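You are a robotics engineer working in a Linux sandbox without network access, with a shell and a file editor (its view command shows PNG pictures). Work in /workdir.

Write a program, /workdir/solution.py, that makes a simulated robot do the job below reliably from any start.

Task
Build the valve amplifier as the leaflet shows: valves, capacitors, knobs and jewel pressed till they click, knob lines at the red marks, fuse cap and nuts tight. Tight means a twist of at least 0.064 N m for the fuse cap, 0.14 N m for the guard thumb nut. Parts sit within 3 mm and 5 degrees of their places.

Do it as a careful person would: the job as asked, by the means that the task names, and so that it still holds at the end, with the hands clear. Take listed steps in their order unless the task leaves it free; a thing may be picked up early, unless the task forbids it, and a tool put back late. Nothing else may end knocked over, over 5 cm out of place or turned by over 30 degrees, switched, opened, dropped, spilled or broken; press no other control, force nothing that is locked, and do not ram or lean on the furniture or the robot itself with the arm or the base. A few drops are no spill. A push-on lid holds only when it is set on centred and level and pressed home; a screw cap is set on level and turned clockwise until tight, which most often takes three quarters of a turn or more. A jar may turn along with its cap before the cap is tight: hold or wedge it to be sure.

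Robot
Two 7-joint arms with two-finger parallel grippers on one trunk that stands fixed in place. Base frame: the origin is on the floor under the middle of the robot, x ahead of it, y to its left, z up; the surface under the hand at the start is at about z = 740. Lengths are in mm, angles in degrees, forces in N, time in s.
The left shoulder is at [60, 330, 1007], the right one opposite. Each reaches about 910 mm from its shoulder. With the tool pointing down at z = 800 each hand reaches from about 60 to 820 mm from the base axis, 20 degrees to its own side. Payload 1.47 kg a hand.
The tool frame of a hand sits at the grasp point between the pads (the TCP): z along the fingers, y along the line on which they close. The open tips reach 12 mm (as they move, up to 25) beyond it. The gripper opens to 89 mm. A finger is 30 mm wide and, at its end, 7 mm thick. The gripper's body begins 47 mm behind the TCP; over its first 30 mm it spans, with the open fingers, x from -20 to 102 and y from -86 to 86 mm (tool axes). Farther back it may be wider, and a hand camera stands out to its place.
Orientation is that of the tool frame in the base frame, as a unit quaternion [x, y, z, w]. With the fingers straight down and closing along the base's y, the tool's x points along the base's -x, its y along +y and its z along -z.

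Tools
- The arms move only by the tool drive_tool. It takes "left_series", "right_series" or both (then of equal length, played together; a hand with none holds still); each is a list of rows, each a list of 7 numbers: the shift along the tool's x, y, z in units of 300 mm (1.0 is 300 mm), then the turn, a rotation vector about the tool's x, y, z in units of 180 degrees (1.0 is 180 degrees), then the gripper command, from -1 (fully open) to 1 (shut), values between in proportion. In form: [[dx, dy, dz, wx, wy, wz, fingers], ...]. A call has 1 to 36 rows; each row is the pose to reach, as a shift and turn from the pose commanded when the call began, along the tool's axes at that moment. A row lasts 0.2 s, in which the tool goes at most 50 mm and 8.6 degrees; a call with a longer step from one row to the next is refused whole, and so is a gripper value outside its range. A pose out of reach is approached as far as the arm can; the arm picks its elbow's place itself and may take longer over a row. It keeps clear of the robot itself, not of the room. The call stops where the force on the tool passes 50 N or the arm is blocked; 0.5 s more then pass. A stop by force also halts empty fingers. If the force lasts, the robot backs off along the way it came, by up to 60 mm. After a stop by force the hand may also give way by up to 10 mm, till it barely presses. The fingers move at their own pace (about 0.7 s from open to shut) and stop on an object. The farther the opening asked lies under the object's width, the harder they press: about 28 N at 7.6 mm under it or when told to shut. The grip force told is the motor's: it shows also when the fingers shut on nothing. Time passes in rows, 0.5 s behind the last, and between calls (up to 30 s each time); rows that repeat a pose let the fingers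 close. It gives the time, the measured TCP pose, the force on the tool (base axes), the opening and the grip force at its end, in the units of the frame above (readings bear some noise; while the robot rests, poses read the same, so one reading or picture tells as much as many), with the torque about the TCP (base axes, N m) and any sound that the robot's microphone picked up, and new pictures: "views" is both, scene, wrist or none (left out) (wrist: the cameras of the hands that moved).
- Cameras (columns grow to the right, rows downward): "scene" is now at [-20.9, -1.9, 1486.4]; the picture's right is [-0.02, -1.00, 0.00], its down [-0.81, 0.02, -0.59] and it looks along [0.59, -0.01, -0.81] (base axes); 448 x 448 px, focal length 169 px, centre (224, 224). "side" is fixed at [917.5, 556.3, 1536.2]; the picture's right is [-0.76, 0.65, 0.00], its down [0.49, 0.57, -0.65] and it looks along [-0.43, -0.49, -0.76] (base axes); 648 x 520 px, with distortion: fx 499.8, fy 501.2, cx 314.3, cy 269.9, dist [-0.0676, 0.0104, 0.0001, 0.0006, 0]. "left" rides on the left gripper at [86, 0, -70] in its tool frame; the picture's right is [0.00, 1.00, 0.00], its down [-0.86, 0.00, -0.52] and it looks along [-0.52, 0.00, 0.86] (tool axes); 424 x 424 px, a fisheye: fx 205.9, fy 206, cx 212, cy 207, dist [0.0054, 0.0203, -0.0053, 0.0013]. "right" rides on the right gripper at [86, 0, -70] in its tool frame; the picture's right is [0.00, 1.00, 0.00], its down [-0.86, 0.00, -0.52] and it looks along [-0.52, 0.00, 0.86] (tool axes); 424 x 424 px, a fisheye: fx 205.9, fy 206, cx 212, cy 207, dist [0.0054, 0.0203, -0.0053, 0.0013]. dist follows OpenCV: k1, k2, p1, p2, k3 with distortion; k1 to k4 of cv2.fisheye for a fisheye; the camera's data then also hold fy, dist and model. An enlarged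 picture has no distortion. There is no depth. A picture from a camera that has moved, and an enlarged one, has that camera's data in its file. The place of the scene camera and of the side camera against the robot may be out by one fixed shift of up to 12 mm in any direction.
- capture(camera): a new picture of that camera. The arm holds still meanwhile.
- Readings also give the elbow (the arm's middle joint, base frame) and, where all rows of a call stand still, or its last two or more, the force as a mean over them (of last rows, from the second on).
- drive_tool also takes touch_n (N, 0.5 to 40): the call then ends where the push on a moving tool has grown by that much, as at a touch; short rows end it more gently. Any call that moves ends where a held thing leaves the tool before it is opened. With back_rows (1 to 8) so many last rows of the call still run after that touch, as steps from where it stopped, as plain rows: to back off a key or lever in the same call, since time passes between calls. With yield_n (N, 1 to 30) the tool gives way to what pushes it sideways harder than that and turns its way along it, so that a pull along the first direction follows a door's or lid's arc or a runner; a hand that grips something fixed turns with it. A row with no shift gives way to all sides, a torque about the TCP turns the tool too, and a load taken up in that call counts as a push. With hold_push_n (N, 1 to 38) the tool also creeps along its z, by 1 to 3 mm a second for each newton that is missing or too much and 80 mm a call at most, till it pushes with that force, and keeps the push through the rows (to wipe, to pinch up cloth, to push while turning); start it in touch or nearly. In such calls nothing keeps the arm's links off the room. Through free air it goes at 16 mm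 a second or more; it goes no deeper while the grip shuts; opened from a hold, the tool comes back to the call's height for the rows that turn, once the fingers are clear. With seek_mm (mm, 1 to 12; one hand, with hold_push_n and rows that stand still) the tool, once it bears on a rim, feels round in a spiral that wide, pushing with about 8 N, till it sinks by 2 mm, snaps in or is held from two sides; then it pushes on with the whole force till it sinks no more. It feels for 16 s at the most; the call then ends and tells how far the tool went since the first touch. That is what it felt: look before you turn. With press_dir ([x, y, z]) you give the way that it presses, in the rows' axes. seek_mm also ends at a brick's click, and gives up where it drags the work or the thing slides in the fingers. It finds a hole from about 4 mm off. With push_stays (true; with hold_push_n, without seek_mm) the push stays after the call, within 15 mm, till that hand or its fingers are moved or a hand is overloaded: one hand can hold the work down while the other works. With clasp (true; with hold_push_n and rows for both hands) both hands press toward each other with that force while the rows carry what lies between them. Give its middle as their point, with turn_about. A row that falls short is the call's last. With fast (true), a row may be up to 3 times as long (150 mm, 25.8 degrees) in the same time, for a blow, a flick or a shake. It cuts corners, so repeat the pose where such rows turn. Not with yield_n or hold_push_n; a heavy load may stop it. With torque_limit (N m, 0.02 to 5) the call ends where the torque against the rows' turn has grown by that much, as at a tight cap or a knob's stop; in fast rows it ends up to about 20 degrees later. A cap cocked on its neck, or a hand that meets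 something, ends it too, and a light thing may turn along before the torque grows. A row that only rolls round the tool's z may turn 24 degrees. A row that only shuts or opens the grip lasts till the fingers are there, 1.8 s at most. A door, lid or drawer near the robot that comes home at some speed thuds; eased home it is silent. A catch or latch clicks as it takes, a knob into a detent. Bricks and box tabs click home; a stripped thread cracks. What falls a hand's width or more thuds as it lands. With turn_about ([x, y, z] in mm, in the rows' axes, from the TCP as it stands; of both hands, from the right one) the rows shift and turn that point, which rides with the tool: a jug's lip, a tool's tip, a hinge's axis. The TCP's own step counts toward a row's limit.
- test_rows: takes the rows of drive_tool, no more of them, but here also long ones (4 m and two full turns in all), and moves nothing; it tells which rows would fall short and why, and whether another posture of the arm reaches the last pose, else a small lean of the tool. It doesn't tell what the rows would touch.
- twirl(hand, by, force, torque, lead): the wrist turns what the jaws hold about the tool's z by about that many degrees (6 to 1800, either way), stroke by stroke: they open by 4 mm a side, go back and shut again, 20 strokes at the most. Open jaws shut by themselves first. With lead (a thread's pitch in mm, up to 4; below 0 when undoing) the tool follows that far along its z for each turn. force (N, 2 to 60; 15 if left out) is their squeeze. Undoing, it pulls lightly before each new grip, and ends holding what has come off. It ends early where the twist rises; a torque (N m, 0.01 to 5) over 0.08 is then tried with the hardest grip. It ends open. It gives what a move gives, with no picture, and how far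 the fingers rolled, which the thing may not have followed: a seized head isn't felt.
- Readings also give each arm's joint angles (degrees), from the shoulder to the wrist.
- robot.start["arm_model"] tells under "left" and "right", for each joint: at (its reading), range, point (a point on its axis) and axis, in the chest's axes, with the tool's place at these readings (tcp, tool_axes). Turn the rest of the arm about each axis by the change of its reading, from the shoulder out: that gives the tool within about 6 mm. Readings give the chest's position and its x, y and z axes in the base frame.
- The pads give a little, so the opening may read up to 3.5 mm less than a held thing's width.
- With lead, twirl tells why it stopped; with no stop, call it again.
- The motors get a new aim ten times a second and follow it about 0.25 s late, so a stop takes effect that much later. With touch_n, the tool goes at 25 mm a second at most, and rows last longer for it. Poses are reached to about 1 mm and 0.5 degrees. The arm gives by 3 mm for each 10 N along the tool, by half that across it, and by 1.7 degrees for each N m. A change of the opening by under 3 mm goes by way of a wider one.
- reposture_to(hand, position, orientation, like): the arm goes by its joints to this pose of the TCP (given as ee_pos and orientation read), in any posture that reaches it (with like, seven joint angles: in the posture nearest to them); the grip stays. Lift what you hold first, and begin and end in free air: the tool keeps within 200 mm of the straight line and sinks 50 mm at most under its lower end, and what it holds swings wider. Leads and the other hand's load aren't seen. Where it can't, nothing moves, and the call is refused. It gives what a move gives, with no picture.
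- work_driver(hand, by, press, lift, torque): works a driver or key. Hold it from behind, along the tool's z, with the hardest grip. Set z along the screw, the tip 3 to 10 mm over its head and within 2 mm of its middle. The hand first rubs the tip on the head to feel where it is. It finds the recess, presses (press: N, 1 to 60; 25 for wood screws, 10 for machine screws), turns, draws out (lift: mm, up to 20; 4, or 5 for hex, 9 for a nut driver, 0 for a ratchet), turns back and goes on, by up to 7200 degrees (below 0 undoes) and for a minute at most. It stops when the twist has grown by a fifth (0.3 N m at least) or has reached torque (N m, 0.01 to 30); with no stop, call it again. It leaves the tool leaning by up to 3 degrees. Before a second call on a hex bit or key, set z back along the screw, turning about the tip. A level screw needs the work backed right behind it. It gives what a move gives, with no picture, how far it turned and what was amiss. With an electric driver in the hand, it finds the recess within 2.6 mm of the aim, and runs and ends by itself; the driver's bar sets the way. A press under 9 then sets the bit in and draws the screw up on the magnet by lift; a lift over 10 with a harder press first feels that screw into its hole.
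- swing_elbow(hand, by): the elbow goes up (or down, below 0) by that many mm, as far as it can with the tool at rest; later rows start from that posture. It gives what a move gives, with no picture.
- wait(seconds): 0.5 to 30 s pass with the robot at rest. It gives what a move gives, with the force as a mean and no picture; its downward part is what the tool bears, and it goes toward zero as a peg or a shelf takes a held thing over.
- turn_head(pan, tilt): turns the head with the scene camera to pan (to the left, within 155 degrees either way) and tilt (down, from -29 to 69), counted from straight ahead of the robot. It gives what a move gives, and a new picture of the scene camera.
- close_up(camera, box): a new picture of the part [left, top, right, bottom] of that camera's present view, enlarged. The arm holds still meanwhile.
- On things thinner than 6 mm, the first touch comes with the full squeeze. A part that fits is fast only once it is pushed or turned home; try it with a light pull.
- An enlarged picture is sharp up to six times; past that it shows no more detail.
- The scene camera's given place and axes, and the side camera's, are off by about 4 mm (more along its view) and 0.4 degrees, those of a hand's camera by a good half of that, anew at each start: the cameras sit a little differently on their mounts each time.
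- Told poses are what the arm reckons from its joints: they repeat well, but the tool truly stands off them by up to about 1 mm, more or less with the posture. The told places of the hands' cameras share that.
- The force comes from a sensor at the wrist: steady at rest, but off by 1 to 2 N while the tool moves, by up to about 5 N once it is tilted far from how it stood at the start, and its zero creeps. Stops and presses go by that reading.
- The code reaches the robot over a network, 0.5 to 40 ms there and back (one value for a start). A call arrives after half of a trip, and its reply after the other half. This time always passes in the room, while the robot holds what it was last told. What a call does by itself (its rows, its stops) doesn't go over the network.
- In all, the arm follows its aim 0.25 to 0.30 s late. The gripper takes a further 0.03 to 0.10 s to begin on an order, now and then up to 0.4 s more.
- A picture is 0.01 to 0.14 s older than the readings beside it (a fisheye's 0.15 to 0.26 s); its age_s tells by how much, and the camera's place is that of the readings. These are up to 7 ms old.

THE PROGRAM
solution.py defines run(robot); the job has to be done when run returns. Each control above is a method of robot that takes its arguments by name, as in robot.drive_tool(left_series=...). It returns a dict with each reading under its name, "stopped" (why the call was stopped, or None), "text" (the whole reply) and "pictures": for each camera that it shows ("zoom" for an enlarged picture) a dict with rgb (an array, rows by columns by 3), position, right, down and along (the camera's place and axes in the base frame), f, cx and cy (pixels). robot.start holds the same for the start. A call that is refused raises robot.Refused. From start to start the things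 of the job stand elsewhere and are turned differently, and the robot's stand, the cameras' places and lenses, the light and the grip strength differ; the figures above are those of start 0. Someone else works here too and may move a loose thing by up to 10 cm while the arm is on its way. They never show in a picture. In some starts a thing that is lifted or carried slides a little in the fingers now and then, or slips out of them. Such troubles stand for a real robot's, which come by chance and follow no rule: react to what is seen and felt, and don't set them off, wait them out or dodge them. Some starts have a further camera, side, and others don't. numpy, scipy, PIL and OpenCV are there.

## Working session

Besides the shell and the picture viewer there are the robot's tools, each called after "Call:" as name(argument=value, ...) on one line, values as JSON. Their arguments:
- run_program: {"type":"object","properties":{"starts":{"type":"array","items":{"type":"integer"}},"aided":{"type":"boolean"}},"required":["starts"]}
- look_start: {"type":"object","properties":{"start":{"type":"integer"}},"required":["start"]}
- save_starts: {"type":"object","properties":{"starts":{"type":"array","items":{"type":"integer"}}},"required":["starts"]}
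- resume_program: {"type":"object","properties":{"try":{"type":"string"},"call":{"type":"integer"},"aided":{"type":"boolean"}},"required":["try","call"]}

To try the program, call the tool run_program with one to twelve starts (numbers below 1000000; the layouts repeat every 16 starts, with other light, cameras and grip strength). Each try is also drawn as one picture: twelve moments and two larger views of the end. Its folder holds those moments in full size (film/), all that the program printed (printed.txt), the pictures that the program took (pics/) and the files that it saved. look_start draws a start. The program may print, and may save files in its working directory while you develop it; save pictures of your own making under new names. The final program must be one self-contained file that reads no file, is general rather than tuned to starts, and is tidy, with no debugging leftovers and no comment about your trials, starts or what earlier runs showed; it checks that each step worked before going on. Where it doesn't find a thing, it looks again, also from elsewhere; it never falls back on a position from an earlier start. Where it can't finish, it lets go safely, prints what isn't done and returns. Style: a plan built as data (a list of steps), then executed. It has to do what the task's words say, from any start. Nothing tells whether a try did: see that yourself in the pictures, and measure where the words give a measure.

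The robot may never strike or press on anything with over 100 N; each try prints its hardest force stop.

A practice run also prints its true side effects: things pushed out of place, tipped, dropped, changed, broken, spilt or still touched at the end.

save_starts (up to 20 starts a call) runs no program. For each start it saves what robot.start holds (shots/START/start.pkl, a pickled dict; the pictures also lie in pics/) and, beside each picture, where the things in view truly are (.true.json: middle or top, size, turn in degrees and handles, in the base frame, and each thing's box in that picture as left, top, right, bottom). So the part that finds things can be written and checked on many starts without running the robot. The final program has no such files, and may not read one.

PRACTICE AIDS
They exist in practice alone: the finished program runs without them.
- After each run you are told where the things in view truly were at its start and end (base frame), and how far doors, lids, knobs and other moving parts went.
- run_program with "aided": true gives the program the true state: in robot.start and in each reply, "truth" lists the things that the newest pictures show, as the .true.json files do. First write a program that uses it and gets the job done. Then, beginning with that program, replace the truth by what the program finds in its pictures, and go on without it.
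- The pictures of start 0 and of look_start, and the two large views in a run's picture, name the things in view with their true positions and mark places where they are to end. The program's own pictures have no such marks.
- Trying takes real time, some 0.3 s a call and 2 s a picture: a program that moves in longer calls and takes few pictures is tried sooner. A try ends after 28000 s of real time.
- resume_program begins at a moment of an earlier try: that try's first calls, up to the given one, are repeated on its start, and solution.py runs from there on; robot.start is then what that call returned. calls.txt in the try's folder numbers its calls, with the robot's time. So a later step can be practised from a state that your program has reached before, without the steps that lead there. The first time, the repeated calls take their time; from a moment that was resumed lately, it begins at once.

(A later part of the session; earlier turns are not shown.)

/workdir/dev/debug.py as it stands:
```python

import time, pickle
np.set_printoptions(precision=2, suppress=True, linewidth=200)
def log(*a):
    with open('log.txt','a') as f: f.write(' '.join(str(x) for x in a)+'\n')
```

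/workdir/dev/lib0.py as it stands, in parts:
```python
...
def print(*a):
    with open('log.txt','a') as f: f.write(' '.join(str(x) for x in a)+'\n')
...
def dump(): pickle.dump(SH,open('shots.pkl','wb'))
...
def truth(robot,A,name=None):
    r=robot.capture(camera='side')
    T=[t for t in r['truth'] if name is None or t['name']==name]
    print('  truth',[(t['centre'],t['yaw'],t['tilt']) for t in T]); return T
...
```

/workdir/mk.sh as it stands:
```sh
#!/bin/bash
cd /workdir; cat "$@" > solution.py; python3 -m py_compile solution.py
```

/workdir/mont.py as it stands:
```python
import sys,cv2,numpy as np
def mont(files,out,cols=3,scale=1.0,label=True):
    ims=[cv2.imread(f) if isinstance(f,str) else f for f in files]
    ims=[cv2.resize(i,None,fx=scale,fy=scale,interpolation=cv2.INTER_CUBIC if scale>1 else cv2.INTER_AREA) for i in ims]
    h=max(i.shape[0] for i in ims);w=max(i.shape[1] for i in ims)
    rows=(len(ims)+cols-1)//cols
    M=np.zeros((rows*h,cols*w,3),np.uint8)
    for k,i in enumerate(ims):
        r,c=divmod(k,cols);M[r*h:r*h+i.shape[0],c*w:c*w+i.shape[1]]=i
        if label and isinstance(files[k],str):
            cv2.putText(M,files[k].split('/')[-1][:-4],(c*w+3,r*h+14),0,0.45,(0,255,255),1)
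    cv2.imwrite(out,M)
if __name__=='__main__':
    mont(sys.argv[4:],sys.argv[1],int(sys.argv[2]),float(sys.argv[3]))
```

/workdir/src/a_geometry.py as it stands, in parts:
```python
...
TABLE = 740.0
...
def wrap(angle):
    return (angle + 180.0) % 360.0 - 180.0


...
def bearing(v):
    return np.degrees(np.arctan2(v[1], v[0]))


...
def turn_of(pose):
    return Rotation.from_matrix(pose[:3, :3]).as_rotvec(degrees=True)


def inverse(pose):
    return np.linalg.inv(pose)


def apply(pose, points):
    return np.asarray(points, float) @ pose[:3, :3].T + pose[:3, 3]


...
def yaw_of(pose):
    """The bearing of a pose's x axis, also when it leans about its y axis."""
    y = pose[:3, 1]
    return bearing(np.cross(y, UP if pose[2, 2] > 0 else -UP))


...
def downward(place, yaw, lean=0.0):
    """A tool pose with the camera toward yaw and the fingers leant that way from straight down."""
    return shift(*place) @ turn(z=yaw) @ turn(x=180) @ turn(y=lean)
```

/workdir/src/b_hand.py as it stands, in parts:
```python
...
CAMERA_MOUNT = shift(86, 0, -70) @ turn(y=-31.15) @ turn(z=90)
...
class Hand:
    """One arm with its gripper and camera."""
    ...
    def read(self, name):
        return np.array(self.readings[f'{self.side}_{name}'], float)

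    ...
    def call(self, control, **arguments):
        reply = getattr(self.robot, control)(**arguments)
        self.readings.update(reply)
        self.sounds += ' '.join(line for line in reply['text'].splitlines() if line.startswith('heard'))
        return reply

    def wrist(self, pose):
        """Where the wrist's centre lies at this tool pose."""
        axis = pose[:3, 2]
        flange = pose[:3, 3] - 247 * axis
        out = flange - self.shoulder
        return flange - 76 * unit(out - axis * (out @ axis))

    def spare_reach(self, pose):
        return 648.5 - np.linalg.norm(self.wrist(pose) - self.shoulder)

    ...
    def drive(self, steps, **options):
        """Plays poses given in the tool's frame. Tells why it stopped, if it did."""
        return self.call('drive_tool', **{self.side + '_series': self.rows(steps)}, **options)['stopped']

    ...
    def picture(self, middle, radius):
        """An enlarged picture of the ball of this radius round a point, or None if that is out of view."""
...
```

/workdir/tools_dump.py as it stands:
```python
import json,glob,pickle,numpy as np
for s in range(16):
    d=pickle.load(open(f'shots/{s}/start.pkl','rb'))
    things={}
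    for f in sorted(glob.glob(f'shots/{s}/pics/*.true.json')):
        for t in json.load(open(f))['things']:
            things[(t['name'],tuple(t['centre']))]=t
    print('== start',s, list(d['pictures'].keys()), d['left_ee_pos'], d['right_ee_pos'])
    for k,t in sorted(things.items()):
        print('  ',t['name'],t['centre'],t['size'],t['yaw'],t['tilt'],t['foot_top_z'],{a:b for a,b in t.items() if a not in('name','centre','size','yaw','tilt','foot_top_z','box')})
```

```bash
cd /workdir && cat dev/ba.py && cat dev/lib0.py && cat runs/009_start17/log.txt && python3 tools_dump.py | head -80
```

```text
import pickle,cv2,numpy as np,sys
from scipy.spatial.transform import Rotation as Rot
from scipy.ndimage import map_coordinates
from scipy.optimize import least_squares
np.set_printoptions(precision=2,suppress=True,linewidth=200)
S=[p for p in pickle.load(open('runs/004_start0/shots.pkl','rb')) if p['tag']=='chassis' and p['f']>500]
a=np.radians(31.15)
M=np.array([[0,1,0],[-np.cos(a),0,-np.sin(a)],[-np.sin(a),0,np.cos(a)]]).T
mode=sys.argv[1]
keys={}
for p in S:
    p['C']=np.array([p['right'],p['down'],p['along']]).T;p['Rt']=p['C']@M.T
    p['L']=cv2.GaussianBlur(np.log(p['rgb'].astype(np.float32).mean(2)+10),(0,0),1.0)
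    p['k']=keys.setdefault(tuple(p['p']),len(keys))
P0=dict(x=478,y=-28.5,yaw=29,rx=0,ry=0,rz=0,ra=0,rb=0,rc=0,lx=0,ly=0,lz=0,la=0,lb=0,lc=0,
 capx=78,capy=60,capz=57,capr=15,capi=6,vy=-12,lvx=23,svx=65,vz=55,lvo=18,lvi=14.7,svo=14.5,svi=11,tx=32,ty0=35,ty1=85,tz=88,ky=-70,kx=35,ex=130,ez=47,ey=95,triy=-49,triw=3.2,trit=-54,fx=100,fz=67,fr=7,fi=3.5,px=113,pz=150,pr=3.5,jx=-100,jz=55,jr=4,kz=62,kr=3)
names=list(P0);x=np.array([P0[n] for n in names]+[0]*3*len(keys),float)
def circ(cx,cy,z,r,sg,n=24,a0=0,a1=360):
    t=np.radians(np.linspace(a0,a1,n,endpoint=False));N=np.stack([np.cos(t),np.sin(t),0*t],1)
    return np.array([cx,cy,z])+r*N,np.cross([0,0,1],N),N,np.full(n,sg)
def seg(A,B,out,sg,n=12):
    A,B=np.array(A,float),np.array(B,float);t=np.linspace(0.15,0.85,n)[:,None]
    return A+(B-A)*t,np.tile((B-A)/np.linalg.norm(B-A),(n,1)),np.tile(out,(n,1)),np.full(n,sg)
def model(d):
    E=[];T=[]
    def add(t,e):E.append(e);T.extend([t]*len(e[0]))
    for s in(-1,1):
        add('capo',circ(s*d['capx'],d['capy'],d['capz'],d['capr'],1));add('capi',circ(s*d['capx'],d['capy'],d['capz'],d['capi'],0,16))
        for k in 'ls':
            add(k+'vo',circ(s*d[k+'vx'],d['vy'],d['vz'],d[k+'vo'],-1,24,-70,250));add(k+'vi',circ(s*d[k+'vx'],d['vy'],d['vz'],d[k+'vi'],1,24,-70,250))
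        add('cheek',seg([s*d['ex'],-90,45],[s*d['ex'],90,45],[s,0,0],-1,30))
        kx=s*d['kx'];A,B,C=[kx-d['triw'],d['triy'],45],[kx+d['triw'],d['triy'],45],[kx,d['trit'],45]
        add('tri',seg(A,B,[0,1,0],1,5));add('tri',seg(B,C,[1,-.5,0],1,5));add('tri',seg(C,A,[-1,-.5,0],1,5))
        add('post',circ(s*d['px'],d['vy'],d['pz'],d['pr'],0,12))
        add('shaft',circ(kx,d['ky'],d['kz'],d['kr'],0,12))
        add('tr',seg([s*d['tx'],d['ty0'],d['tz']],[s*d['tx'],d['ty1'],d['tz']],[s,0,0],-1))
    add('tr',seg([-d['tx'],d['ty0'],d['tz']],[d['tx'],d['ty0'],d['tz']],[0,-1,0],-1));add('tr',seg([-d['tx'],d['ty1'],d['tz']],[d['tx'],d['ty1'],d['tz']],[0,1,0],-1))
    add('fo',circ(d['fx'],d['ky'],d['fz'],d['fr'],1,16));add('fi',circ(d['fx'],d['ky'],d['fz'],d['fi'],1,12))
    add('j',circ(d['jx'],d['ky'],d['jz'],d['jr'],-1,12))
    return [np.concatenate([e[i] for e in E]) for i in range(4)]+[np.array(T)]
def cam(p,d,x):
    h=p['side'][0];t=np.array([d[h+k] for k in 'xyz']);w=np.radians([d[h+k] for k in 'abc'])
    base=p['position'] if mode=='cam' else p['p']+p['Rt']@[86,0,-70]
    return base+p['Rt']@t+x[len(names)+3*p['k']:][:3],p['Rt']@Rot.from_rotvec(w).as_matrix()@M
def proj(p,d,x,P):
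    c,C=cam(p,d,x);Rc=Rot.from_euler('z',d['yaw'],degrees=True).as_matrix()
    v=(P@Rc.T+[d['x'],d['y'],740]-c)@C
    return np.stack([p['cx']+p['f']*v[:,0]/v[:,2]-.5,p['cy']+p['f']*v[:,1]/v[:,2]-.5],1)
def match(x,w,use=None):
    d=dict(zip(names,x));P,T,N,sg,tag=model(d);out=[]
    for p in S:
        u=proj(p,d,x,P);t=proj(p,d,x,P+.01*T)-u;n=np.stack([-t[:,1],t[:,0]],1);n/=np.linalg.norm(n,axis=1)[:,None]
        n*=np.sign(((proj(p,d,x,P+.01*N)-u)*n).sum(1))[:,None]
        s=np.arange(-w,w+.1,.5);q=u[:,None]+n[:,None]*s[None,:,None]
        v=map_coordinates(p['L'],[q[...,1],q[...,0]],order=1,mode='nearest');g=np.gradient(v,axis=1)*2
        g=np.where(sg[:,None]==0,abs(g),g*sg[:,None]);k=g.argmax(1);i=np.arange(len(k));kk=np.clip(k,1,len(s)-2)
        den=g[i,kk-1]-2*g[i,kk]+g[i,kk+1];off=s[kk]+.25*(g[i,kk-1]-g[i,kk+1])/np.minimum(den,-1e-9)
        ok=(k==kk)&(g[i,k]>0.015)&(u.min(1)>5)&(u.max(1)<418)
        if use: ok&=np.isin(tag,use)
        out.append((np.where(ok)[0],(u+n*off[:,None])[ok],n[ok]))
    return out,tag
x0=x.copy()
sig=np.array([100,100,100]+[3,3,3,.3,.3,.3]*2+[3]*(len(names)-15)+[0.4]*3*len(keys))
def res(x,m):
    d=dict(zip(names,x));P=model(d)[0]
    return [((proj(p,d,x,P[i])-u)*n).sum(1) for p,(i,u,n) in zip(S,m)]
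for it,w in enumerate([16,12,8,6,6,4,4,3,3,2.5]):
    m,tag=match(x,w,['capo','cheek','tri','fo','lvo','lvi','svo','svi'] if it<2 else None)
    for k in range(4):
        r=np.concatenate(res(x,m));J=np.stack([(np.concatenate(res(x+1e-3*e,m))-r)/1e-3 for e in np.eye(len(x))],1)
        W=1/(1+(r/(w/5))**2)/3
        x=x-np.linalg.solve(J.T@(J*W[:,None])+np.diag(1/sig**2),J.T@(W*r)+(x-x0)/sig**2)
    print(it,len(r),np.median(abs(r)))
print({n:round(float(v),2) for n,v in zip(names,x)});print(x[len(names):].reshape(-1,3).T)
d=dict(zip(names,x));P=model(d)[0];ims=[]
for p in [S[i] for i in (0,5,9,11,14,21)]:
    im=cv2.resize(p['rgb'][:,:,::-1],None,fx=1.3,fy=1.3)
    for u in proj(p,d,x,P): cv2.circle(im,(int((u[0]+.5)*1.3),int((u[1]+.5)*1.3)),1,(0,255,0),-1)
    ims.append(im)
sys.path.insert(0,'.');from mont import mont;mont(ims,'v/a.png',3)
pickle.dump([dict(rgb=p['rgb'],c=cam(p,d,x)[0],C=cam(p,d,x)[1],f=p['f'],cx=p['cx'],cy=p['cy'],pose=(d['x'],d['y'],d['yaw'])) for p in S],open('dev/ba_views.pkl','wb'))
import time, json, pickle
import numpy as np, cv2
from scipy.spatial.transform import Rotation as Rot
np.set_printoptions(precision=2, suppress=True, linewidth=200)
def unit(v):
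    v=np.asarray(v,float); return v/np.linalg.norm(v)
def down(yaw, lean=0.0):
    c,s=np.cos(np.radians(yaw)),np.sin(np.radians(yaw))
    R=np.array([[c,s,0],[s,-c,0],[0,0,-1.0]])
    return R@Rot.from_euler('y',lean,degrees=True).as_matrix()
def yaw_of(R): return np.degrees(np.arctan2(R[0,1],-R[1,1]))
def g_of(w): return float(np.clip(1-2*w/89.0,-1,1))
class Arm:
    def __init__(s,robot,side):
        s.robot=robot;s.side=side;s.r=robot.start;s.g=-1.0
        s.cp,s.cR=s.p.copy(),s.R.copy()
    @property
    def p(s): return np.array(s.r[s.side+'_ee_pos'],float)
    @property
    def R(s): return Rot.from_quat(s.r[s.side+'_orientation']).as_matrix()
    @property
    def F(s): return np.array(s.r[s.side+'_contact_force'],float)
    @property
    def M(s): return np.array(s.r[s.side+'_moment'],float)
    @property
    def w(s): return s.r[s.side+'_grip_width']
    @property
    def q(s): return np.array(s.r[s.side+'_joint angles'],float)
    def sync(s): s.cp,s.cR=s.p.copy(),s.R.copy()
    def rows(s,poses):
        return [list(s.cR.T@(p-s.cp)/300)+list(Rot.from_matrix(s.cR.T@R).as_rotvec()/np.pi)+[g] for p,R,g in poses]
    def play(s,poses,**kw):
        s.r=s.robot.drive_tool(**{s.side+'_series':[[float(x) for x in r] for r in s.rows(poses)]},**kw)
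        s.g=poses[-1][2]
        if s.r['stopped'] or 'hold_push_n' in kw: s.sync()
        else: s.cp,s.cR=poses[-1][0].copy(),poses[-1][1].copy()
        return s.r
    def go(s,p=None,R=None,g=None,step=40,astep=8,hold=0,rv=None,**kw):
        p=s.cp.copy() if p is None else np.array(p,float); R=s.cR if R is None else R; g=s.g if g is None else g
        if rv is None: rv=Rot.from_matrix(R@s.cR.T).as_rotvec()
        n=int(max(1,np.ceil(np.linalg.norm(p-s.cp)/step),np.ceil(np.degrees(np.linalg.norm(rv))/astep)))
        poses=[(s.cp+(p-s.cp)*k/n,Rot.from_rotvec(rv*k/n).as_matrix()@s.cR,g) for k in range(1,n+1)]+[(p,R,g)]*hold
        m=20 if np.linalg.norm(rv)>2.8 else 36
        for i in range(0,len(poses),m):
            r=s.play(poses[i:i+m],**kw)
            if r['stopped']: break
        return r
    def goyaw(s,p,yaw,lean=0,**kw):
        # picks the way round that keeps the last joint in range
        y0=yaw_of(s.cR); d=(yaw-y0+180)%360-180
        sg=1 if s.side=='left' else -1
        sh=np.array([60,330*sg]); az=lambda q:np.degrees(np.arctan2(q[1]-sh[1],q[0]-sh[0]))
        q7=lambda d:s.q[6]+sg*(d-(az(p)-az(s.cp)))
        d=min([d,d+360,d-360],key=lambda d:abs(q7(d)))
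        if abs(d)>170:
            s.go((s.cp+p)/2,down(y0+d/2,lean),**kw)
        return s.go(p,down(yaw,lean),**kw)
    def show(s,tag=''):
        print(tag,s.side,'t',s.r['clock'],'p',s.p,'err',s.p-s.cp,'rot',np.degrees(Rot.from_matrix(s.R@s.cR.T).as_rotvec()),'F',s.F,'M',s.M,'w',s.w,'gf',s.r[s.side+'_gripper_force'],'q',s.q,'stop',s.r['stopped'],'|',s.extra())
    def extra(s):
        return ' / '.join(l for l in s.r['text'].split('\n') if not l.startswith(('left_','right_','chest','head','clock','truth')))
    def cam(s):
        R=s.R; a=np.radians(31.3)
        C=R@np.array([[0,1,0],[-np.cos(a),0,-np.sin(a)],[-np.sin(a),0,np.cos(a)]]).T
        return s.p+R@np.array([86,0,-70.]),C
    def pix(s,P):
        c,C=s.cam(); v=C.T@(np.asarray(P,float)-c); r=np.hypot(v[0],v[1]); th=np.arctan2(r,v[2])
        td=th*(1+0.0054*th**2+0.0203*th**4-0.0053*th**6+0.0013*th**8)
        return np.array([212+205.9*td*v[0]/max(r,1e-9),207+206*td*v[1]/max(r,1e-9)]),np.linalg.norm(v)
    def zoom(s,P,half):
        u,d=s.pix(P); h=max(206*half/d,35)
        box=[int(round(x)) for x in (u[0]-h,u[1]-h,u[0]+h,u[1]+h)]
        r=s.robot.close_up(camera=s.side,box=box)
        return r
def things(r,name): return [t for t in r['truth'] if t['name']==name]
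_log=[]
def print(*a):
    with open('log.txt','a') as f: f.write(' '.join(str(x) for x in a)+'\n')
SH=[]
def keep(r,arm,tag):
    pic=dict(list(r['pictures'].values())[0]); pic['tag']=tag; pic['side']=arm.side; pic['p']=arm.p; pic['R']=arm.R; pic['w']=arm.w; pic['q']=arm.q
    SH.append(pic); return pic
def dump(): pickle.dump(SH,open('shots.pkl','wb'))
def lookpose(P,yaw,dist,lean=0,off=0):
    """TCP pose that puts P on the camera axis at dist"""
    R=down(yaw,lean); a=np.radians(31.3+off)
    return np.asarray(P,float)-R@(np.array([86,0,-70.])+dist*np.array([-np.sin(a),0,np.cos(a)])),R
def settle(arm,t=1.0): arm.r=arm.robot.wait(seconds=t)
def tip(w): return np.sqrt(55**2-(w/2-9)**2)-29.9
def fine(A,p=None,R=None,tol=0.25):
    p=A.cp.copy() if p is None else np.array(p,float)
    A.go(p,R,hold=2)
    for k in range(3):
        e=p-A.p
        if np.abs(e).max()<tol: break
        A.go(A.cp+e,hold=2)
def truth(robot,A,name=None):
    r=robot.capture(camera='side')
    T=[t for t in r['truth'] if name is None or t['name']==name]
    print('  truth',[(t['centre'],t['yaw'],t['tilt']) for t in T]); return T
def pick(A,xy,ztip,yaw,w,g=1.0,high=960):
    A.go([A.cp[0],A.cp[1],high]); A.goyaw([xy[0],xy[1],high],yaw,g=g_of(w+14))
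    z=ztip+tip(w)
    fine(A,[xy[0],xy[1],z+40]); A.go(A.cp-[0,0,40],step=20,hold=2);A.show('at')
    A.go(g=g,hold=1);A.show('shut')
    A.go(A.cp+[0,0,20],step=10);A.go([A.cp[0],A.cp[1],high]);A.show('up')
    return z
def push(A,n,rows=5,**kw):
    A.go(hold=rows,hold_push_n=n,**kw);A.show('push %s %s'%(n,kw))
def leave(A,w,high=960):
    A.go(g=g_of(w+10),hold=1);A.show('open');A.go([A.cp[0],A.cp[1],high])
left 2.2 err [0.3 0.2 0.2] [-0.15  0.21  0.08] q [  49.   -45.1  -42.5  128.8  -28.5   88.2 -142.9] roll -172 spare 265 None
[   3.2  -30.3  -12.1  130.7   -6.1   79.3 -166.2]
right 6.2 err [-0.6  0.2  0.1] [ 0.25  0.07 -0.08] q [  18.1  -32.9  -23.1  130.5  -12.6   80.6 -159.6] roll 172 spare 264 None
[   7.9  -31.   -15.5  130.7   -8.2   79.7 -164.1]
right 14.1 err [0.46 0.1  0.39] [ 0.09  0.32 -0.33] q [-21.  -38.3   9.6 160.8  26.1  28.5 -32.2] roll 13 spare 415 None
right 16.8 err [ 1.16  0.5  -1.41] [-0.25 -0.26  0.05] q [-25.7 -36.5  62.2 143.9  25.6  31.2  19.3] roll -38 spare 333 None
right 19.4 err [-0.04 -0.8   1.29] [0.   0.43 0.  ] q [-113.1  -34.7  125.6   96.9   27.4   33.3    6. ] roll -23 spare 132 None
right 22.1 err [-0.04 -0.1  -0.01] [-0.11 -0.15 -0.03] q [-141.3  -22.7  131.2  107.3   38.1   30.5  -31.7] roll 6 spare 175 None
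right 25.0 err [ 0.5  0.2 -0.1] [ 0.   -0.11  0.11] q [-141.2   39.6  143.   129.6  -22.6   84.5   11.2] roll 12 spare 264 None
left 32.0 err [ 0.36 -0.9  -0.21] [-0.36 -0.04  0.02] q [-24.7 -32.7   2.5 156.9  27.   29.5 -43. ] roll -23 spare 396 None
left 34.7 err [ 0.86  0.   -0.41] [ 0.14  0.1  -0.08] q [-20.9 -38.7  51.7 150.9  28.6  29.6   9.5] roll 30 spare 366 None
left 37.3 err [-0.04  0.5  -0.11] [ 0.14  0.21 -0.08] q [-116.7  -29.9  126.4  102.6   27.1   30.3    0.1] roll 18 spare 153 None
left 40.0 err [0.66 0.1  0.49] [-0.03 -0.04  0.11] q [-150.9  -23.9  134.2  104.2   42.    33.5  -40.1] roll -13 spare 165 None
left 42.9 err [-0.1  0.   0.7] [ 0.   -0.11 -0.23] q [-145.9   37.8  145.9  129.8  -20.2   83.4    8.6] roll -12 spare 265 None
== start 0 ['scene', 'right', 'left', 'side'] [437.8, 151.5, 1026.5] [460.0, -246.2, 1022.3]
   amplifier chassis [479.0, -28.0, 815.0] [280.0, 190.0, 150.0] 29.0 0 [740.0, 890.0] {}
   capacitor [593.0, -379.0, 773.0] [25.0, 25.0, 55.0] 74.0 0 [746.0, 801.0] {}
   capacitor [750.0, -347.0, 767.0] [25.0, 25.0, 55.0] 61.0 0 [740.0, 795.0] {}
   fuse [542.0, 200.0, 762.0] [6.0, 6.0, 32.0] -90.0 0 [746.0, 778.0] {}
   fuse cap [420.0, 210.0, 751.0] [21.0, 21.0, 22.0] 145.0 0 [740.0, 762.0] {}
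   guard plate [700.0, 285.0, 757.0] [254.0, 54.0, 4.0] -90.0 0 [755.0, 759.0] {}
   guard thumb nut [452.0, 350.0, 747.0] [20.0, 20.0, 14.0] -78.0 0 [740.0, 754.0] {}
   guard thumb nut [530.0, 361.0, 753.0] [20.0, 20.0, 14.0] -24.0 0 [746.0, 760.0] {}
   large valve [662.0, -260.0, 782.0] [28.0, 32.0, 72.0] -62.0 0 [746.0, 818.0] {}
   large valve [812.0, -312.0, 776.0] [28.0, 32.0, 72.0] -162.0 0 [740.0, 812.0] {}
   pointer knob [519.0, -266.0, 755.0] [26.0, 26.0, 18.0] -57.0 0 [746.0, 764.0] {}
   small valve [589.0, -262.0, 773.0] [21.0, 24.0, 55.0] -107.0 0 [746.0, 801.0] {}
   small valve [594.0, -336.0, 773.0] [21.0, 24.0, 55.0] -32.0 0 [746.0, 801.0] {}
   spacer sleeve [620.0, 200.0, 788.0] [16.0, 16.0, 85.0] -90.0 0 [746.0, 831.0] {}
   spacer sleeve [620.0, 260.0, 788.0] [16.0, 16.0, 85.0] -90.0 0 [746.0, 831.0] {}
   transformer cover [612.0, 360.0, 771.0] [72.0, 58.0, 50.0] -90.0 0 [746.0, 796.0] {}
== start 1 ['scene', 'right', 'left', 'side'] [403.5, 226.7, 1077.5] [448.2, -115.0, 1054.6]
   amplifier chassis [545.0, 20.0, 815.0] [280.0, 190.0, 150.0] -90.0 0 [740.0, 890.0] {}
   capacitor [609.0, -377.0, 773.0] [25.0, 25.0, 55.0] 149.0 0 [746.0, 801.0] {}
   capacitor [665.0, -354.0, 773.0] [25.0, 25.0, 55.0] -64.0 0 [746.0, 801.0] {}
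   fuse [492.0, 250.0, 762.0] [6.0, 6.0, 32.0] -90.0 0 [746.0, 778.0] {}
   fuse cap [533.0, 351.0, 757.0] [21.0, 21.0, 22.0] 106.0 0 [746.0, 768.0] {}
   guard plate [650.0, 335.0, 757.0] [254.0, 54.0, 4.0] -90.0 0 [755.0, 759.0] {}
   guard thumb nut [364.0, 404.0, 747.0] [20.0, 20.0, 14.0] -171.0 0 [740.0, 754.0] {}
   guard thumb nut [413.0, 363.0, 747.0] [20.0, 20.0, 14.0] 151.0 0 [740.0, 754.0] {}
   large valve [641.0, -294.0, 782.0] [28.0, 32.0, 72.0] -131.0 0 [746.0, 818.0] {}
   large valve [767.0, -287.0, 776.0] [28.0, 32.0, 72.0] 131.0 0 [740.0, 812.0] {}
   pointer knob [499.0, -221.0, 755.0] [26.0, 26.0, 18.0] -61.0 0 [746.0, 764.0] {}
   small valve [565.0, -148.0, 752.0] [21.0, 24.0, 55.0] 30.0 91 [737.0, 766.0] {}
   small valve [588.0, -327.0, 773.0] [21.0, 24.0, 55.0] -117.0 0 [746.0, 801.0] {}
   spacer sleeve [570.0, 250.0, 788.0] [16.0, 16.0, 85.0] -90.0 0 [746.0, 831.0] {}
   spacer sleeve [570.0, 310.0, 788.0] [16.0, 16.0, 85.0] -90.0 0 [746.0, 831.0] {}
   transformer cover [778.0, 318.0, 765.0] [72.0, 58.0, 50.0] -94.0 0 [740.0, 790.0] {}
== start 2 ['scene', 'right', 'left', 'side'] [381.2, 89.1, 1084.9] [423.4, -187.1, 1073.2]
   amplifier chassis [629.0, -79.0, 815.0] [280.0, 190.0, 150.0] 31.0 0 [740.0, 890.0] {}
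   capacitor [641.0, -478.0, 773.0] [25.0, 25.0, 55.0] -62.0 0 [746.0, 801.0] {}
   capacitor [744.0, -446.0, 774.0] [25.0, 25.0, 55.0] -85.0 0 [746.0, 801.0] {}
   fuse [592.0, 150.0, 762.0] [6.0, 6.0, 32.0] -90.0 0 [746.0, 778.0] {}
   fuse cap [588.0, 259.0, 757.0] [21.0, 21.0, 22.0] -69.0 0 [746.0, 768.0] {}
   guard plate [750.0, 235.0, 757.0] [254.0, 54.0, 4.0] -90.0 0 [755.0, 759.0] {}
   guard thumb nut [497.0, 306.0, 747.0] [20.0, 20.0, 14.0] 171.0 0 [740.0, 754.0] {}
   guard thumb nut [692.0, 404.0, 747.0] [20.0, 20.0, 14.0] -141.0 0 [740.0, 754.0] {}
   large valve [708.0, -355.0, 782.0] [28.0, 32.0, 72.0] -107.0 0 [746.0, 818.0] {}
   large valve [758.0, -323.0, 782.0] [28.0, 32.0, 72.0] 95.0 1 [746.0, 819.0] {}
   pointer knob [587.0, -316.0, 755.0] [26.0, 26.0, 18.0] -55.0 0 [746.0, 764.0] {}
   small valve [624.0, -371.0, 773.0] [21.0, 24.0, 55.0] 170.0 0 [746.0, 801.0] {}
   small valve [679.0, -291.0, 773.0] [21.0, 24.0, 55.0] 110.0 0 [746.0, 801.0] {}
   spacer sleeve [670.0, 150.0, 788.0] [16.0, 16.0, 85.0] -90.0 0 [746.0, 831.0] {}
   spacer sleeve [670.0, 210.0, 788.0] [16.0, 16.0, 85.0] -90.0 0 [746.0, 831.0] {}
   transformer cover [439.0, 205.0, 765.0] [72.0, 58.0, 50.0] -52.0 0 [740.0, 790.0] {}
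== start 3 ['scene', 'right', 'left', 'side'] [456.8, 71.2, 1027.9] [397.9, -236.2, 1108.4]
   amplifier chassis [589.0, -117.0, 815.0] [280.0, 190.0, 150.0] 10.0 0 [740.0, 890.0] {}
   capacitor [598.0, -497.0, 773.0] [25.0, 25.0, 55.0] -11.0 0 [746.0, 801.0] {}
   capacitor [779.0, -460.0, 767.0] [25.0, 25.0, 55.0] 162.0 0 [740.0, 795.0] {}
   fuse [565.0, 111.0, 762.0] [6.0, 6.0, 32.0] -86.0 0 [746.0, 778.0] {}
   fuse cap [390.0, 76.0, 751.0] [21.0, 21.0, 22.0] -145.0 0 [740.0, 762.0] {}
   guard plate [716.0, 208.0, 757.0] [254.0, 54.0, 4.0] -86.0 0 [755.0, 759.0] {}
   guard thumb nut [399.0, 345.0, 747.0] [20.0, 20.0, 14.0] -90.0 0 [740.0, 754.0] {}
   guard thumb nut [428.0, 301.0, 747.0] [20.0, 20.0, 14.0] 47.0 0 [740.0, 754.0] {}
   large valve [671.0, -451.0, 782.0] [28.0, 32.0, 72.0] 127.0 0 [746.0, 818.0] {}
   large valve [732.0, -273.0, 776.0] [28.0, 32.0, 72.0] 72.0 0 [740.0, 812.0] {}
   pointer knob [522.0, -345.0, 755.0] [26.0, 26.0, 18.0] -24.0 0 [746.0, 764.0] {}
   small valve [583.0, -437.0, 773.0] [21.0, 24.0, 55.0] -91.0 0 [746.0, 801.0] {}
   small valve [647.0, -281.0, 767.0] [21.0, 24.0, 55.0] 67.0 0 [740.0, 795.0] {}
   spacer sleeve [639.0, 177.0, 788.0] [16.0, 16.0, 85.0] -86.0 0 [746.0, 831.0] {}
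   spacer sleeve [643.0, 117.0, 788.0] [16.0, 16.0, 85.0] -86.0 0 [746.0, 831.0] {}
   transformer cover [630.0, 255.0, 771.0] [72.0, 58.0, 50.0] 15.0 0 [746.0, 796.0] {}
== start 4 ['scene', 'right', 'left', 'side'] [434.0, 160.9, 1030.0] [354.7, -601.4, 1088.7]
   amplifier chassis [557.0, -19.0, 815.0] [280.0, 190.0, 150.0] -26.0 0 [740.0, 890.0] {}
   capacitor [725.0, -410.0, 774.0] [25.0, 25.0, 55.0] -87.0 0 [746.0, 801.0] {}
   capacitor [896.0, -407.0, 767.0] [25.0, 25.0, 55.0] -25.0 0 [740.0, 795.0] {}
   fuse cap [540.0, 260.0, 751.0] [21.0, 21.0, 22.0] -19.0 0 [740.0, 762.0] {}
   guard plate [800.0, 285.0, 757.0] [254.0, 54.0, 4.0] -90.0 0 [755.0, 759.0] {}
   guard thumb nut [449.0, 384.0, 747.0] [20.0, 20.0, 14.0] 41.0 0 [740.0, 754.0] {}
   guard thumb nut [589.0, 497.0, 747.0] [20.0, 20.0, 14.0] 76.0 0 [740.0, 754.0] {}
   large valve [794.0, -95.0, 776.0] [28.0, 32.0, 72.0] -137.0 0 [740.0, 812.0] {}
   large valve [937.0, -311.0, 776.0] [28.0, 32.0, 72.0] 4.0 0 [740.0, 812.0] {}
   pointer knob [645.0, -270.0, 755.0] [26.0, 26.0, 18.0] -57.0 0 [746.0, 764.0] {}
   pointer knob [672.0, -322.0, 755.0] [26.0, 26.0, 18.0] 16.0 0 [746.0, 764.0] {}Traceback (most recent call last):
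  File "/workdir/tools_dump.py", line 10, in <module>
    print('  ',t['name'],t['centre'],t['size'],t['yaw'],t['tilt'],t['foot_top_z'],{a:b for a,b in t.items() if a not in('name','centre','size','yaw','tilt','foot_top_z','box')})
    ~~~~~^^^^^^^^^^^^^^^^^^^^^^^^^^^^^^^^^^^^^^^^^^^^^^^^^^^^^^^^^^^^^^^^^^^^^^^^^^^^^^^^^^^^^^^^^^^^^^^^^^^^^^^^^^^^^^^^^^^^^^^^^^^^^^^^^^^^^^^^^^^^^^^^^^^^^^^^^^^^^^^^^^^^^^^^
BrokenPipeError: [Errno 32] Broken pipe
```

View /workdir/start0/pics/000_side.png

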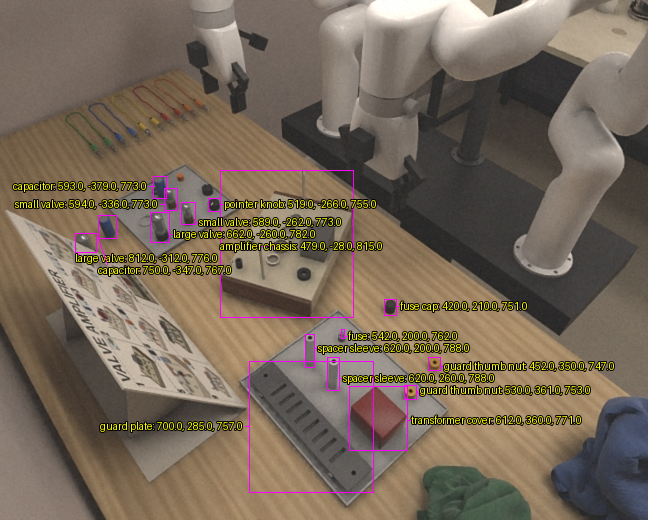

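View /workdir/start0/pics/000_scene.png

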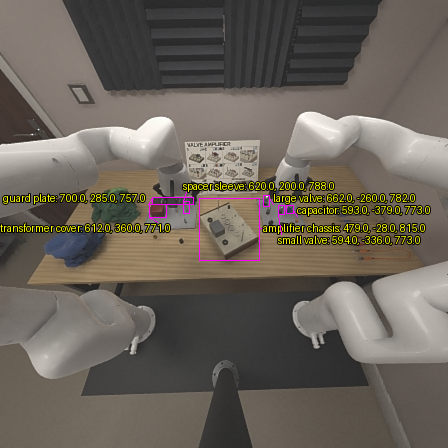

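```bash
cd /workdir && cat tools_dump.py; python3 - <<'E'
import pickle,json,glob,numpy as np
s=pickle.load(open('shots/0/start.pkl','rb'))
print(s['arm_model'])
ab={'amplifier chassis':'CH','capacitor':'C','fuse':'F','fuse cap':'FC','guard plate':'P','guard thumb nut':'N','large valve':'LV','small valve':'SV','pointer knob':'K','spacer sleeve':'S','transformer cover':'CV'}
for n in range(16):
    T={}
    for f in glob.glob(f'shots/{n}/pics/*.true.json'):
        d=json.load(open(f)); d=d if isinstance(d,list) else d.get('things',d)
        for t in d: T[(t['name'],tuple(t['centre']))]=t
    print(n,' '.join(f"{ab[k[0]]}({k[1][0]:.0f},{k[1][1]:.0f}{','+str(int(t['yaw'])) if ab[k[0]] in('CH','P','CV') else ''}{'L' if t['tilt']>20 else ''})" for k,t in sorted(T.items())))
E
```

```text
import json,glob,pickle,numpy as np
for s in range(16):
    d=pickle.load(open(f'shots/{s}/start.pkl','rb'))
    things={}
    for f in sorted(glob.glob(f'shots/{s}/pics/*.true.json')):
        for t in json.load(open(f))['things']:
            things[(t['name'],tuple(t['centre']))]=t
    print('== start',s, list(d['pictures'].keys()), d['left_ee_pos'], d['right_ee_pos'])
    for k,t in sorted(things.items()):
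        print('  ',t['name'],t['centre'],t['size'],t['yaw'],t['tilt'],t['foot_top_z'],{a:b for a,b in t.items() if a not in('name','centre','size','yaw','tilt','foot_top_z','box')})
{'left': {'at': [39.97, -12.08, -13.31, 119.57, -2.99, 72.17, -152.14], 'range': [[-175.0, 175.0], [-116.0, 118.0], [-175.0, 175.0], [-3.0, 181.0], [-175.0, 175.0], [-95.0, 178.0], [-175.0, 175.0]], 'point': [[60.0, 330.0, 0.0], [60.0, 330.0, 0.0], [13.0, 369.4, 286.5], [59.1, 346.5, 297.2], [370.2, 186.7, 266.3], [370.2, 186.7, 266.3], [437.6, 151.3, 169.4]], 'axis': [[0.0, 0.0, -1.0], [0.6424, 0.7664, 0.0], [0.1603, -0.1344, -0.9779], [0.4526, 0.8904, -0.0482], [-0.8421, 0.4445, 0.3054], [0.4673, 0.8841, 0.0016], [-0.0015, -0.001, 1.0]], 'slides': [False, False, False, False, False, False, False], 'tcp': [437.8, 151.5, 19.6], 'tool_axes': [[-1.0, -0.0001, -0.0015], [-0.0001, 1.0, 0.001], [0.0015, 0.001, -1.0]]}, 'right': {'at': [92.93, -40.02, -62.46, 119.63, -35.01, 82.99, -138.08], 'range': [[-175.0, 175.0], [-116.0, 118.0], [-175.0, 175.0], [-3.0, 181.0], [-175.0, 175.0], [-95.0, 178.0], [-175.0, 175.0]], 'point': [[60.0, -330.0, 0.0], [60.0, -330.0, 0.0], [69.6, -518.2, 224.4], [115.2, -497.2, 240.0], [403.3, -297.7, 261.8], [403.3, -297.7, 261.8], [459.9, -246.7, 165.0]], 'axis': [[0.0, 0.0, 1.0], [-0.9987, -0.0511, 0.0], [0.0329, -0.6422, 0.7659], [-0.4964, 0.6546, 0.5702], [0.7378, 0.6642, -0.1202], [-0.669, 0.7433, 0.0007], [0.0009, 0.0018, -1.0]], 'slides': [False, False, False, False, False, False, False], 'tcp': [460.0, -246.4, 15.2], 'tool_axes': [[-1.0, -0.0012, -0.0009], [-0.0012, 1.0, 0.0018], [0.0009, 0.0018, -1.0]]}}
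0 CH(479,-28,29) C(593,-379) C(750,-347) F(542,200) FC(420,210) P(700,285,-90) N(452,350) N(530,361) LV(662,-260) LV(812,-312) K(519,-266) SV(589,-262) SV(594,-336) S(620,200) S(620,260) CV(612,360,-90)
1 CH(545,20,-90) C(609,-377) C(665,-354) F(492,250) FC(533,351) P(650,335,-90) N(364,404) N(413,363) LV(641,-294) LV(767,-287) K(499,-221) SV(565,-148L) SV(588,-327) S(570,250) S(570,310) CV(778,318,-94)
2 CH(629,-79,31) C(641,-478) C(744,-446) F(592,150) FC(588,259) P(750,235,-90) N(497,306) N(692,404) LV(708,-355) LV(758,-323) K(587,-316) SV(624,-371) SV(679,-291) S(670,150) S(670,210) CV(439,205,-52)
3 CH(589,-117,10) C(598,-497) C(779,-460) F(565,111) FC(390,76) P(716,208,-86) N(399,345) N(428,301) LV(671,-451) LV(732,-273) K(522,-345) SV(583,-437) SV(647,-281) S(639,177) S(643,117) CV(630,255,15)
4 CH(557,-19,-26) C(725,-410) C(896,-407) FC(540,260) P(800,285,-90) N(449,384) N(589,497) LV(794,-95) LV(937,-311) K(645,-270) K(672,-322) SV(688,-242) SV(720,-339) S(720,200) S(720,260) CV(712,360,-90)
5 CH(697,-74,8) C(686,-422) C(814,-462) F(666,149) FC(708,249) P(821,241,-88) N(572,260) N(633,362) LV(862,-288) LV(889,-382) K(662,-284) SV(709,-375) SV(717,-247) S(742,212) S(744,152) CV(729,328,71)
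6 CH(557,-34,-67) C(640,-395) C(765,-404) FC(406,341) P(700,285,-90) N(520,355) N(659,470) LV(737,-172) LV(783,-310L) K(550,-297) K(551,-233) SV(600,-244) SV(642,-346) S(620,200) S(620,260) CV(612,360,-90)
7 CH(559,-42,179) C(659,-435) C(843,-402L) F(611,201) FC(496,281) P(769,286,-90) N(441,405) N(518,346) LV(755,-344) LV(800,-129) K(627,-194) SV(684,-351) SV(700,-198) S(689,201) S(689,261) CV(471,173,132)
8 CH(495,30,-161) C(579,-329) C(725,-362) F(542,250) FC(400,268) P(700,335,-90) N(330,369) N(482,328) LV(691,-279) LV(767,-288) K(536,-192) SV(621,-181) SV(630,-303) S(620,250) S(620,310) CV(612,381,166)
9 CH(425,-34,-135) C(593,-427) C(775,-431) F(492,200) FC(466,299) P(650,285,-90) N(357,335) N(452,475) LV(686,-134) LV(793,-341) K(534,-246) SV(588,-238) SV(590,-351) S(570,200) S(570,260) CV(663,93,83)
10 CH(609,-10,163) C(633,-369) C(695,-444) F(600,224) FC(572,258) P(754,316,-87) N(426,356) N(465,308) LV(786,-178) LV(879,-313) K(596,-264) SV(641,-309) SV(651,-180) S(675,288) S(678,228) CV(668,402,-94)
11 CH(668,101,174) C(751,-264) C(838,-262) F(693,289) FC(721,317) P(848,380,-88) N(559,538) N(574,484) LV(829,-147) LV(914,-163) K(663,-123) SV(734,-118) SV(754,-216) S(769,352) S(771,292) CV(743,459,-115)
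12 CH(591,1,158) C(690,-373L) C(888,-336L) F(592,250) FC(531,330) P(750,335,-90) N(605,418) N(809,501) LV(800,-125) LV(819,-282L) K(584,-237) SV(629,-227) SV(650,-280) S(670,250) S(670,310) CV(662,410,-90)
13 CH(627,82,-95) C(663,-285L) C(843,-332) F(603,330) FC(589,441) P(757,423,-87) N(385,468) N(506,475) LV(830,-185) LV(873,-245) K(596,-175) SV(643,-250) SV(789,-33) S(678,394) S(681,334) CV(665,469,-70)
14 CH(540,-124,-8) C(667,-442) C(825,-458) F(600,93) FC(647,185) P(765,163,-95) N(497,274) N(592,212) LV(814,-383) LV(879,-422) K(572,-313) SV(647,-305) SV(685,-385) S(678,86) S(683,146) CV(684,246,-95)
15 CH(434,-2,-168) C(593,-399) C(763,-429) F(492,200) FC(381,271) P(650,285,-90) N(488,320) N(566,338) LV(630,-252) LV(758,-377) K(474,-259) SV(531,-345) SV(531,-254) S(570,200) S(570,260) CV(305,352,-113)
```

```bash
cd /workdir && python3 - <<'E'
import pickle,numpy as np,cv2
from mont import mont
S,T=pickle.load(open('runs/009_start20/shots.pkl','rb'))
print(len(S),S[0]['pic'].keys(),S[0]['pic']['f'])
mont([s['pic']['rgb'][:,:,::-1] for s in S[8:16]]+[s['pic']['rgb'][:,:,::-1] for s in S[24:28]],'v/a.png',4,1.0)
E
```

```text
32 dict_keys(['position', 'right', 'down', 'along', 'f', 'cx', 'cy', 'age_s', 'rgb']) 446.8
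```

View /workdir/v/a.png

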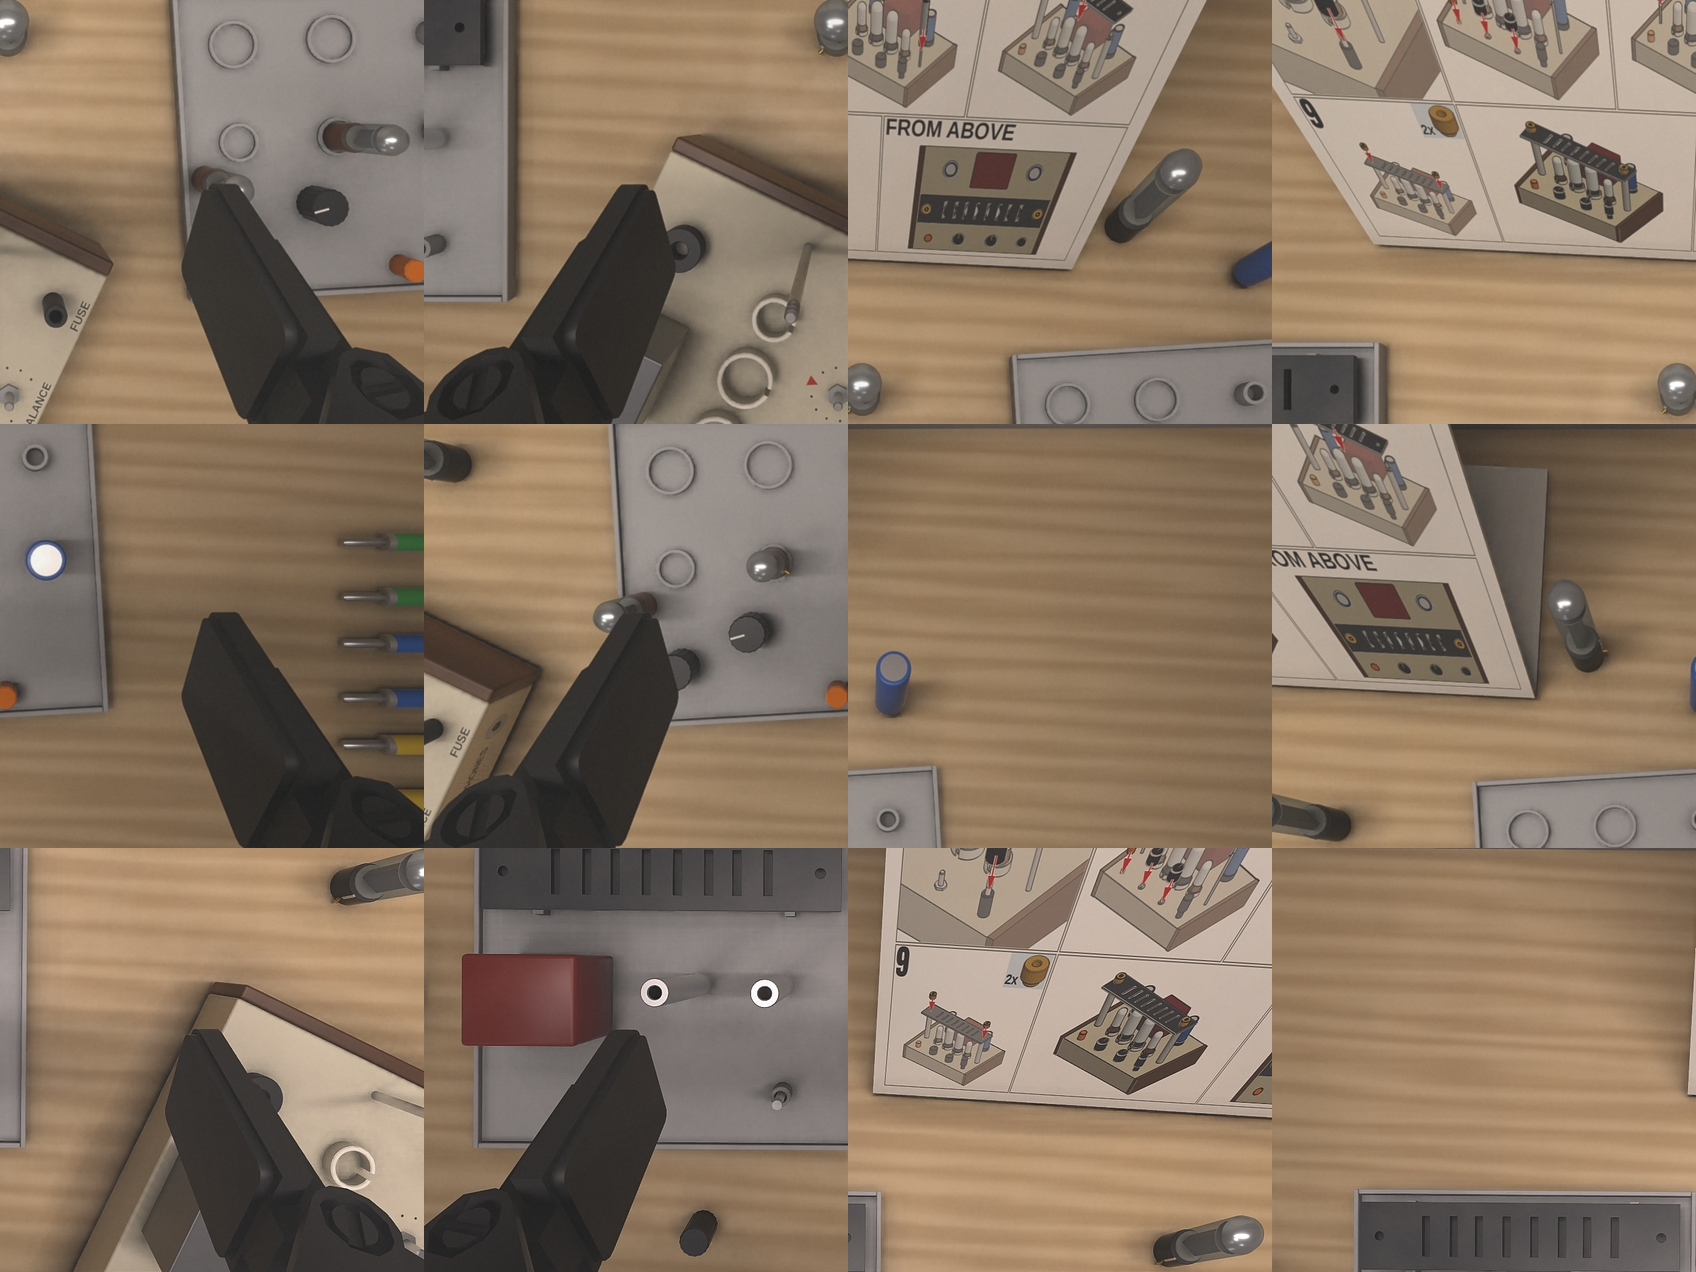

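```bash
cd /workdir && cat > dev/e8.py <<'E'
SH=[]
class View:
    def __init__(s,hand,pic,pose):
        SH.append(dict(pic=pic,pose=pose,side=hand.side,width=hand.width,tag=TAG[0]))
TAG=['']
def go(h,goal):
    az=bearing(h.wrist(goal)-h.shoulder);t=h.readings['clock']
    like=[-h.sign*az,0,0,100,0,90,h.sign*wrap(yaw_of(goal)-az)]
    try:
        r=h.call('reposture_to',hand=h.side,position=goal[:3,3].tolist(),orientation=Rotation.from_matrix(goal[:3,:3]).as_quat().tolist(),like=[float(v) for v in like])
    except Exception as e:
        log('refused',e);return
    log(h.side,'dt',round(h.readings['clock']-t,1),'err',h.place-goal[:3,3],turn_of(inverse(goal)@h.pose),'q',h.read('joint angles'),'like',np.array(like)[[0,6]],'spare',round(h.spare_reach(goal)),r['stopped'])
    p=h.pose;h.drive([np.eye(4)]*2);log('   settle',h.place-p[:3,3],turn_of(inverse(p)@h.pose),h.read('joint angles'))
def station(h,x,y,z,yaw,lean):
    pose=downward((0,0,0),yaw,lean);pose[:3,3]=np.array([x,y,z])-apply(pose,CAMERA_MOUNT[:3,3]);return pose
def run(robot):
    rd=dict(robot.start);L,R=Hand(robot,rd,'left'),Hand(robot,rd,'right');truth={}
    def note():
        for t in robot.capture(camera=h.side).get('truth',[]): truth[(t['name'],tuple(t['centre']))]=t
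    for h in (L,R):
        h.opening=0
        go(h,downward((300,h.sign*560,1080),h.sign*40))
    for h in (R,L):
        for x,y in ((450,500),(450,300),(450,100),(720,100),(720,300),(720,500)):
            TAG[0]='survey'
            go(h,station(h,x,h.sign*y,1140,0,12));c=(h.pose@h.camera)[:3,3]
            for dx,dy in product((-45,195),(-125,125)):
                h.picture(np.array([c[0]+dx,c[1]+dy,TABLE]),150)
            if y==300: note()
        go(h,downward((300,h.sign*560,1080),h.sign*40))
    pickle.dump((SH,list(truth.values())),open('shots.pkl','wb'))
E
./mk.sh src/a_geometry.py src/b_hand.py dev/debug.py dev/e8.py
```

```text
(no output)
```

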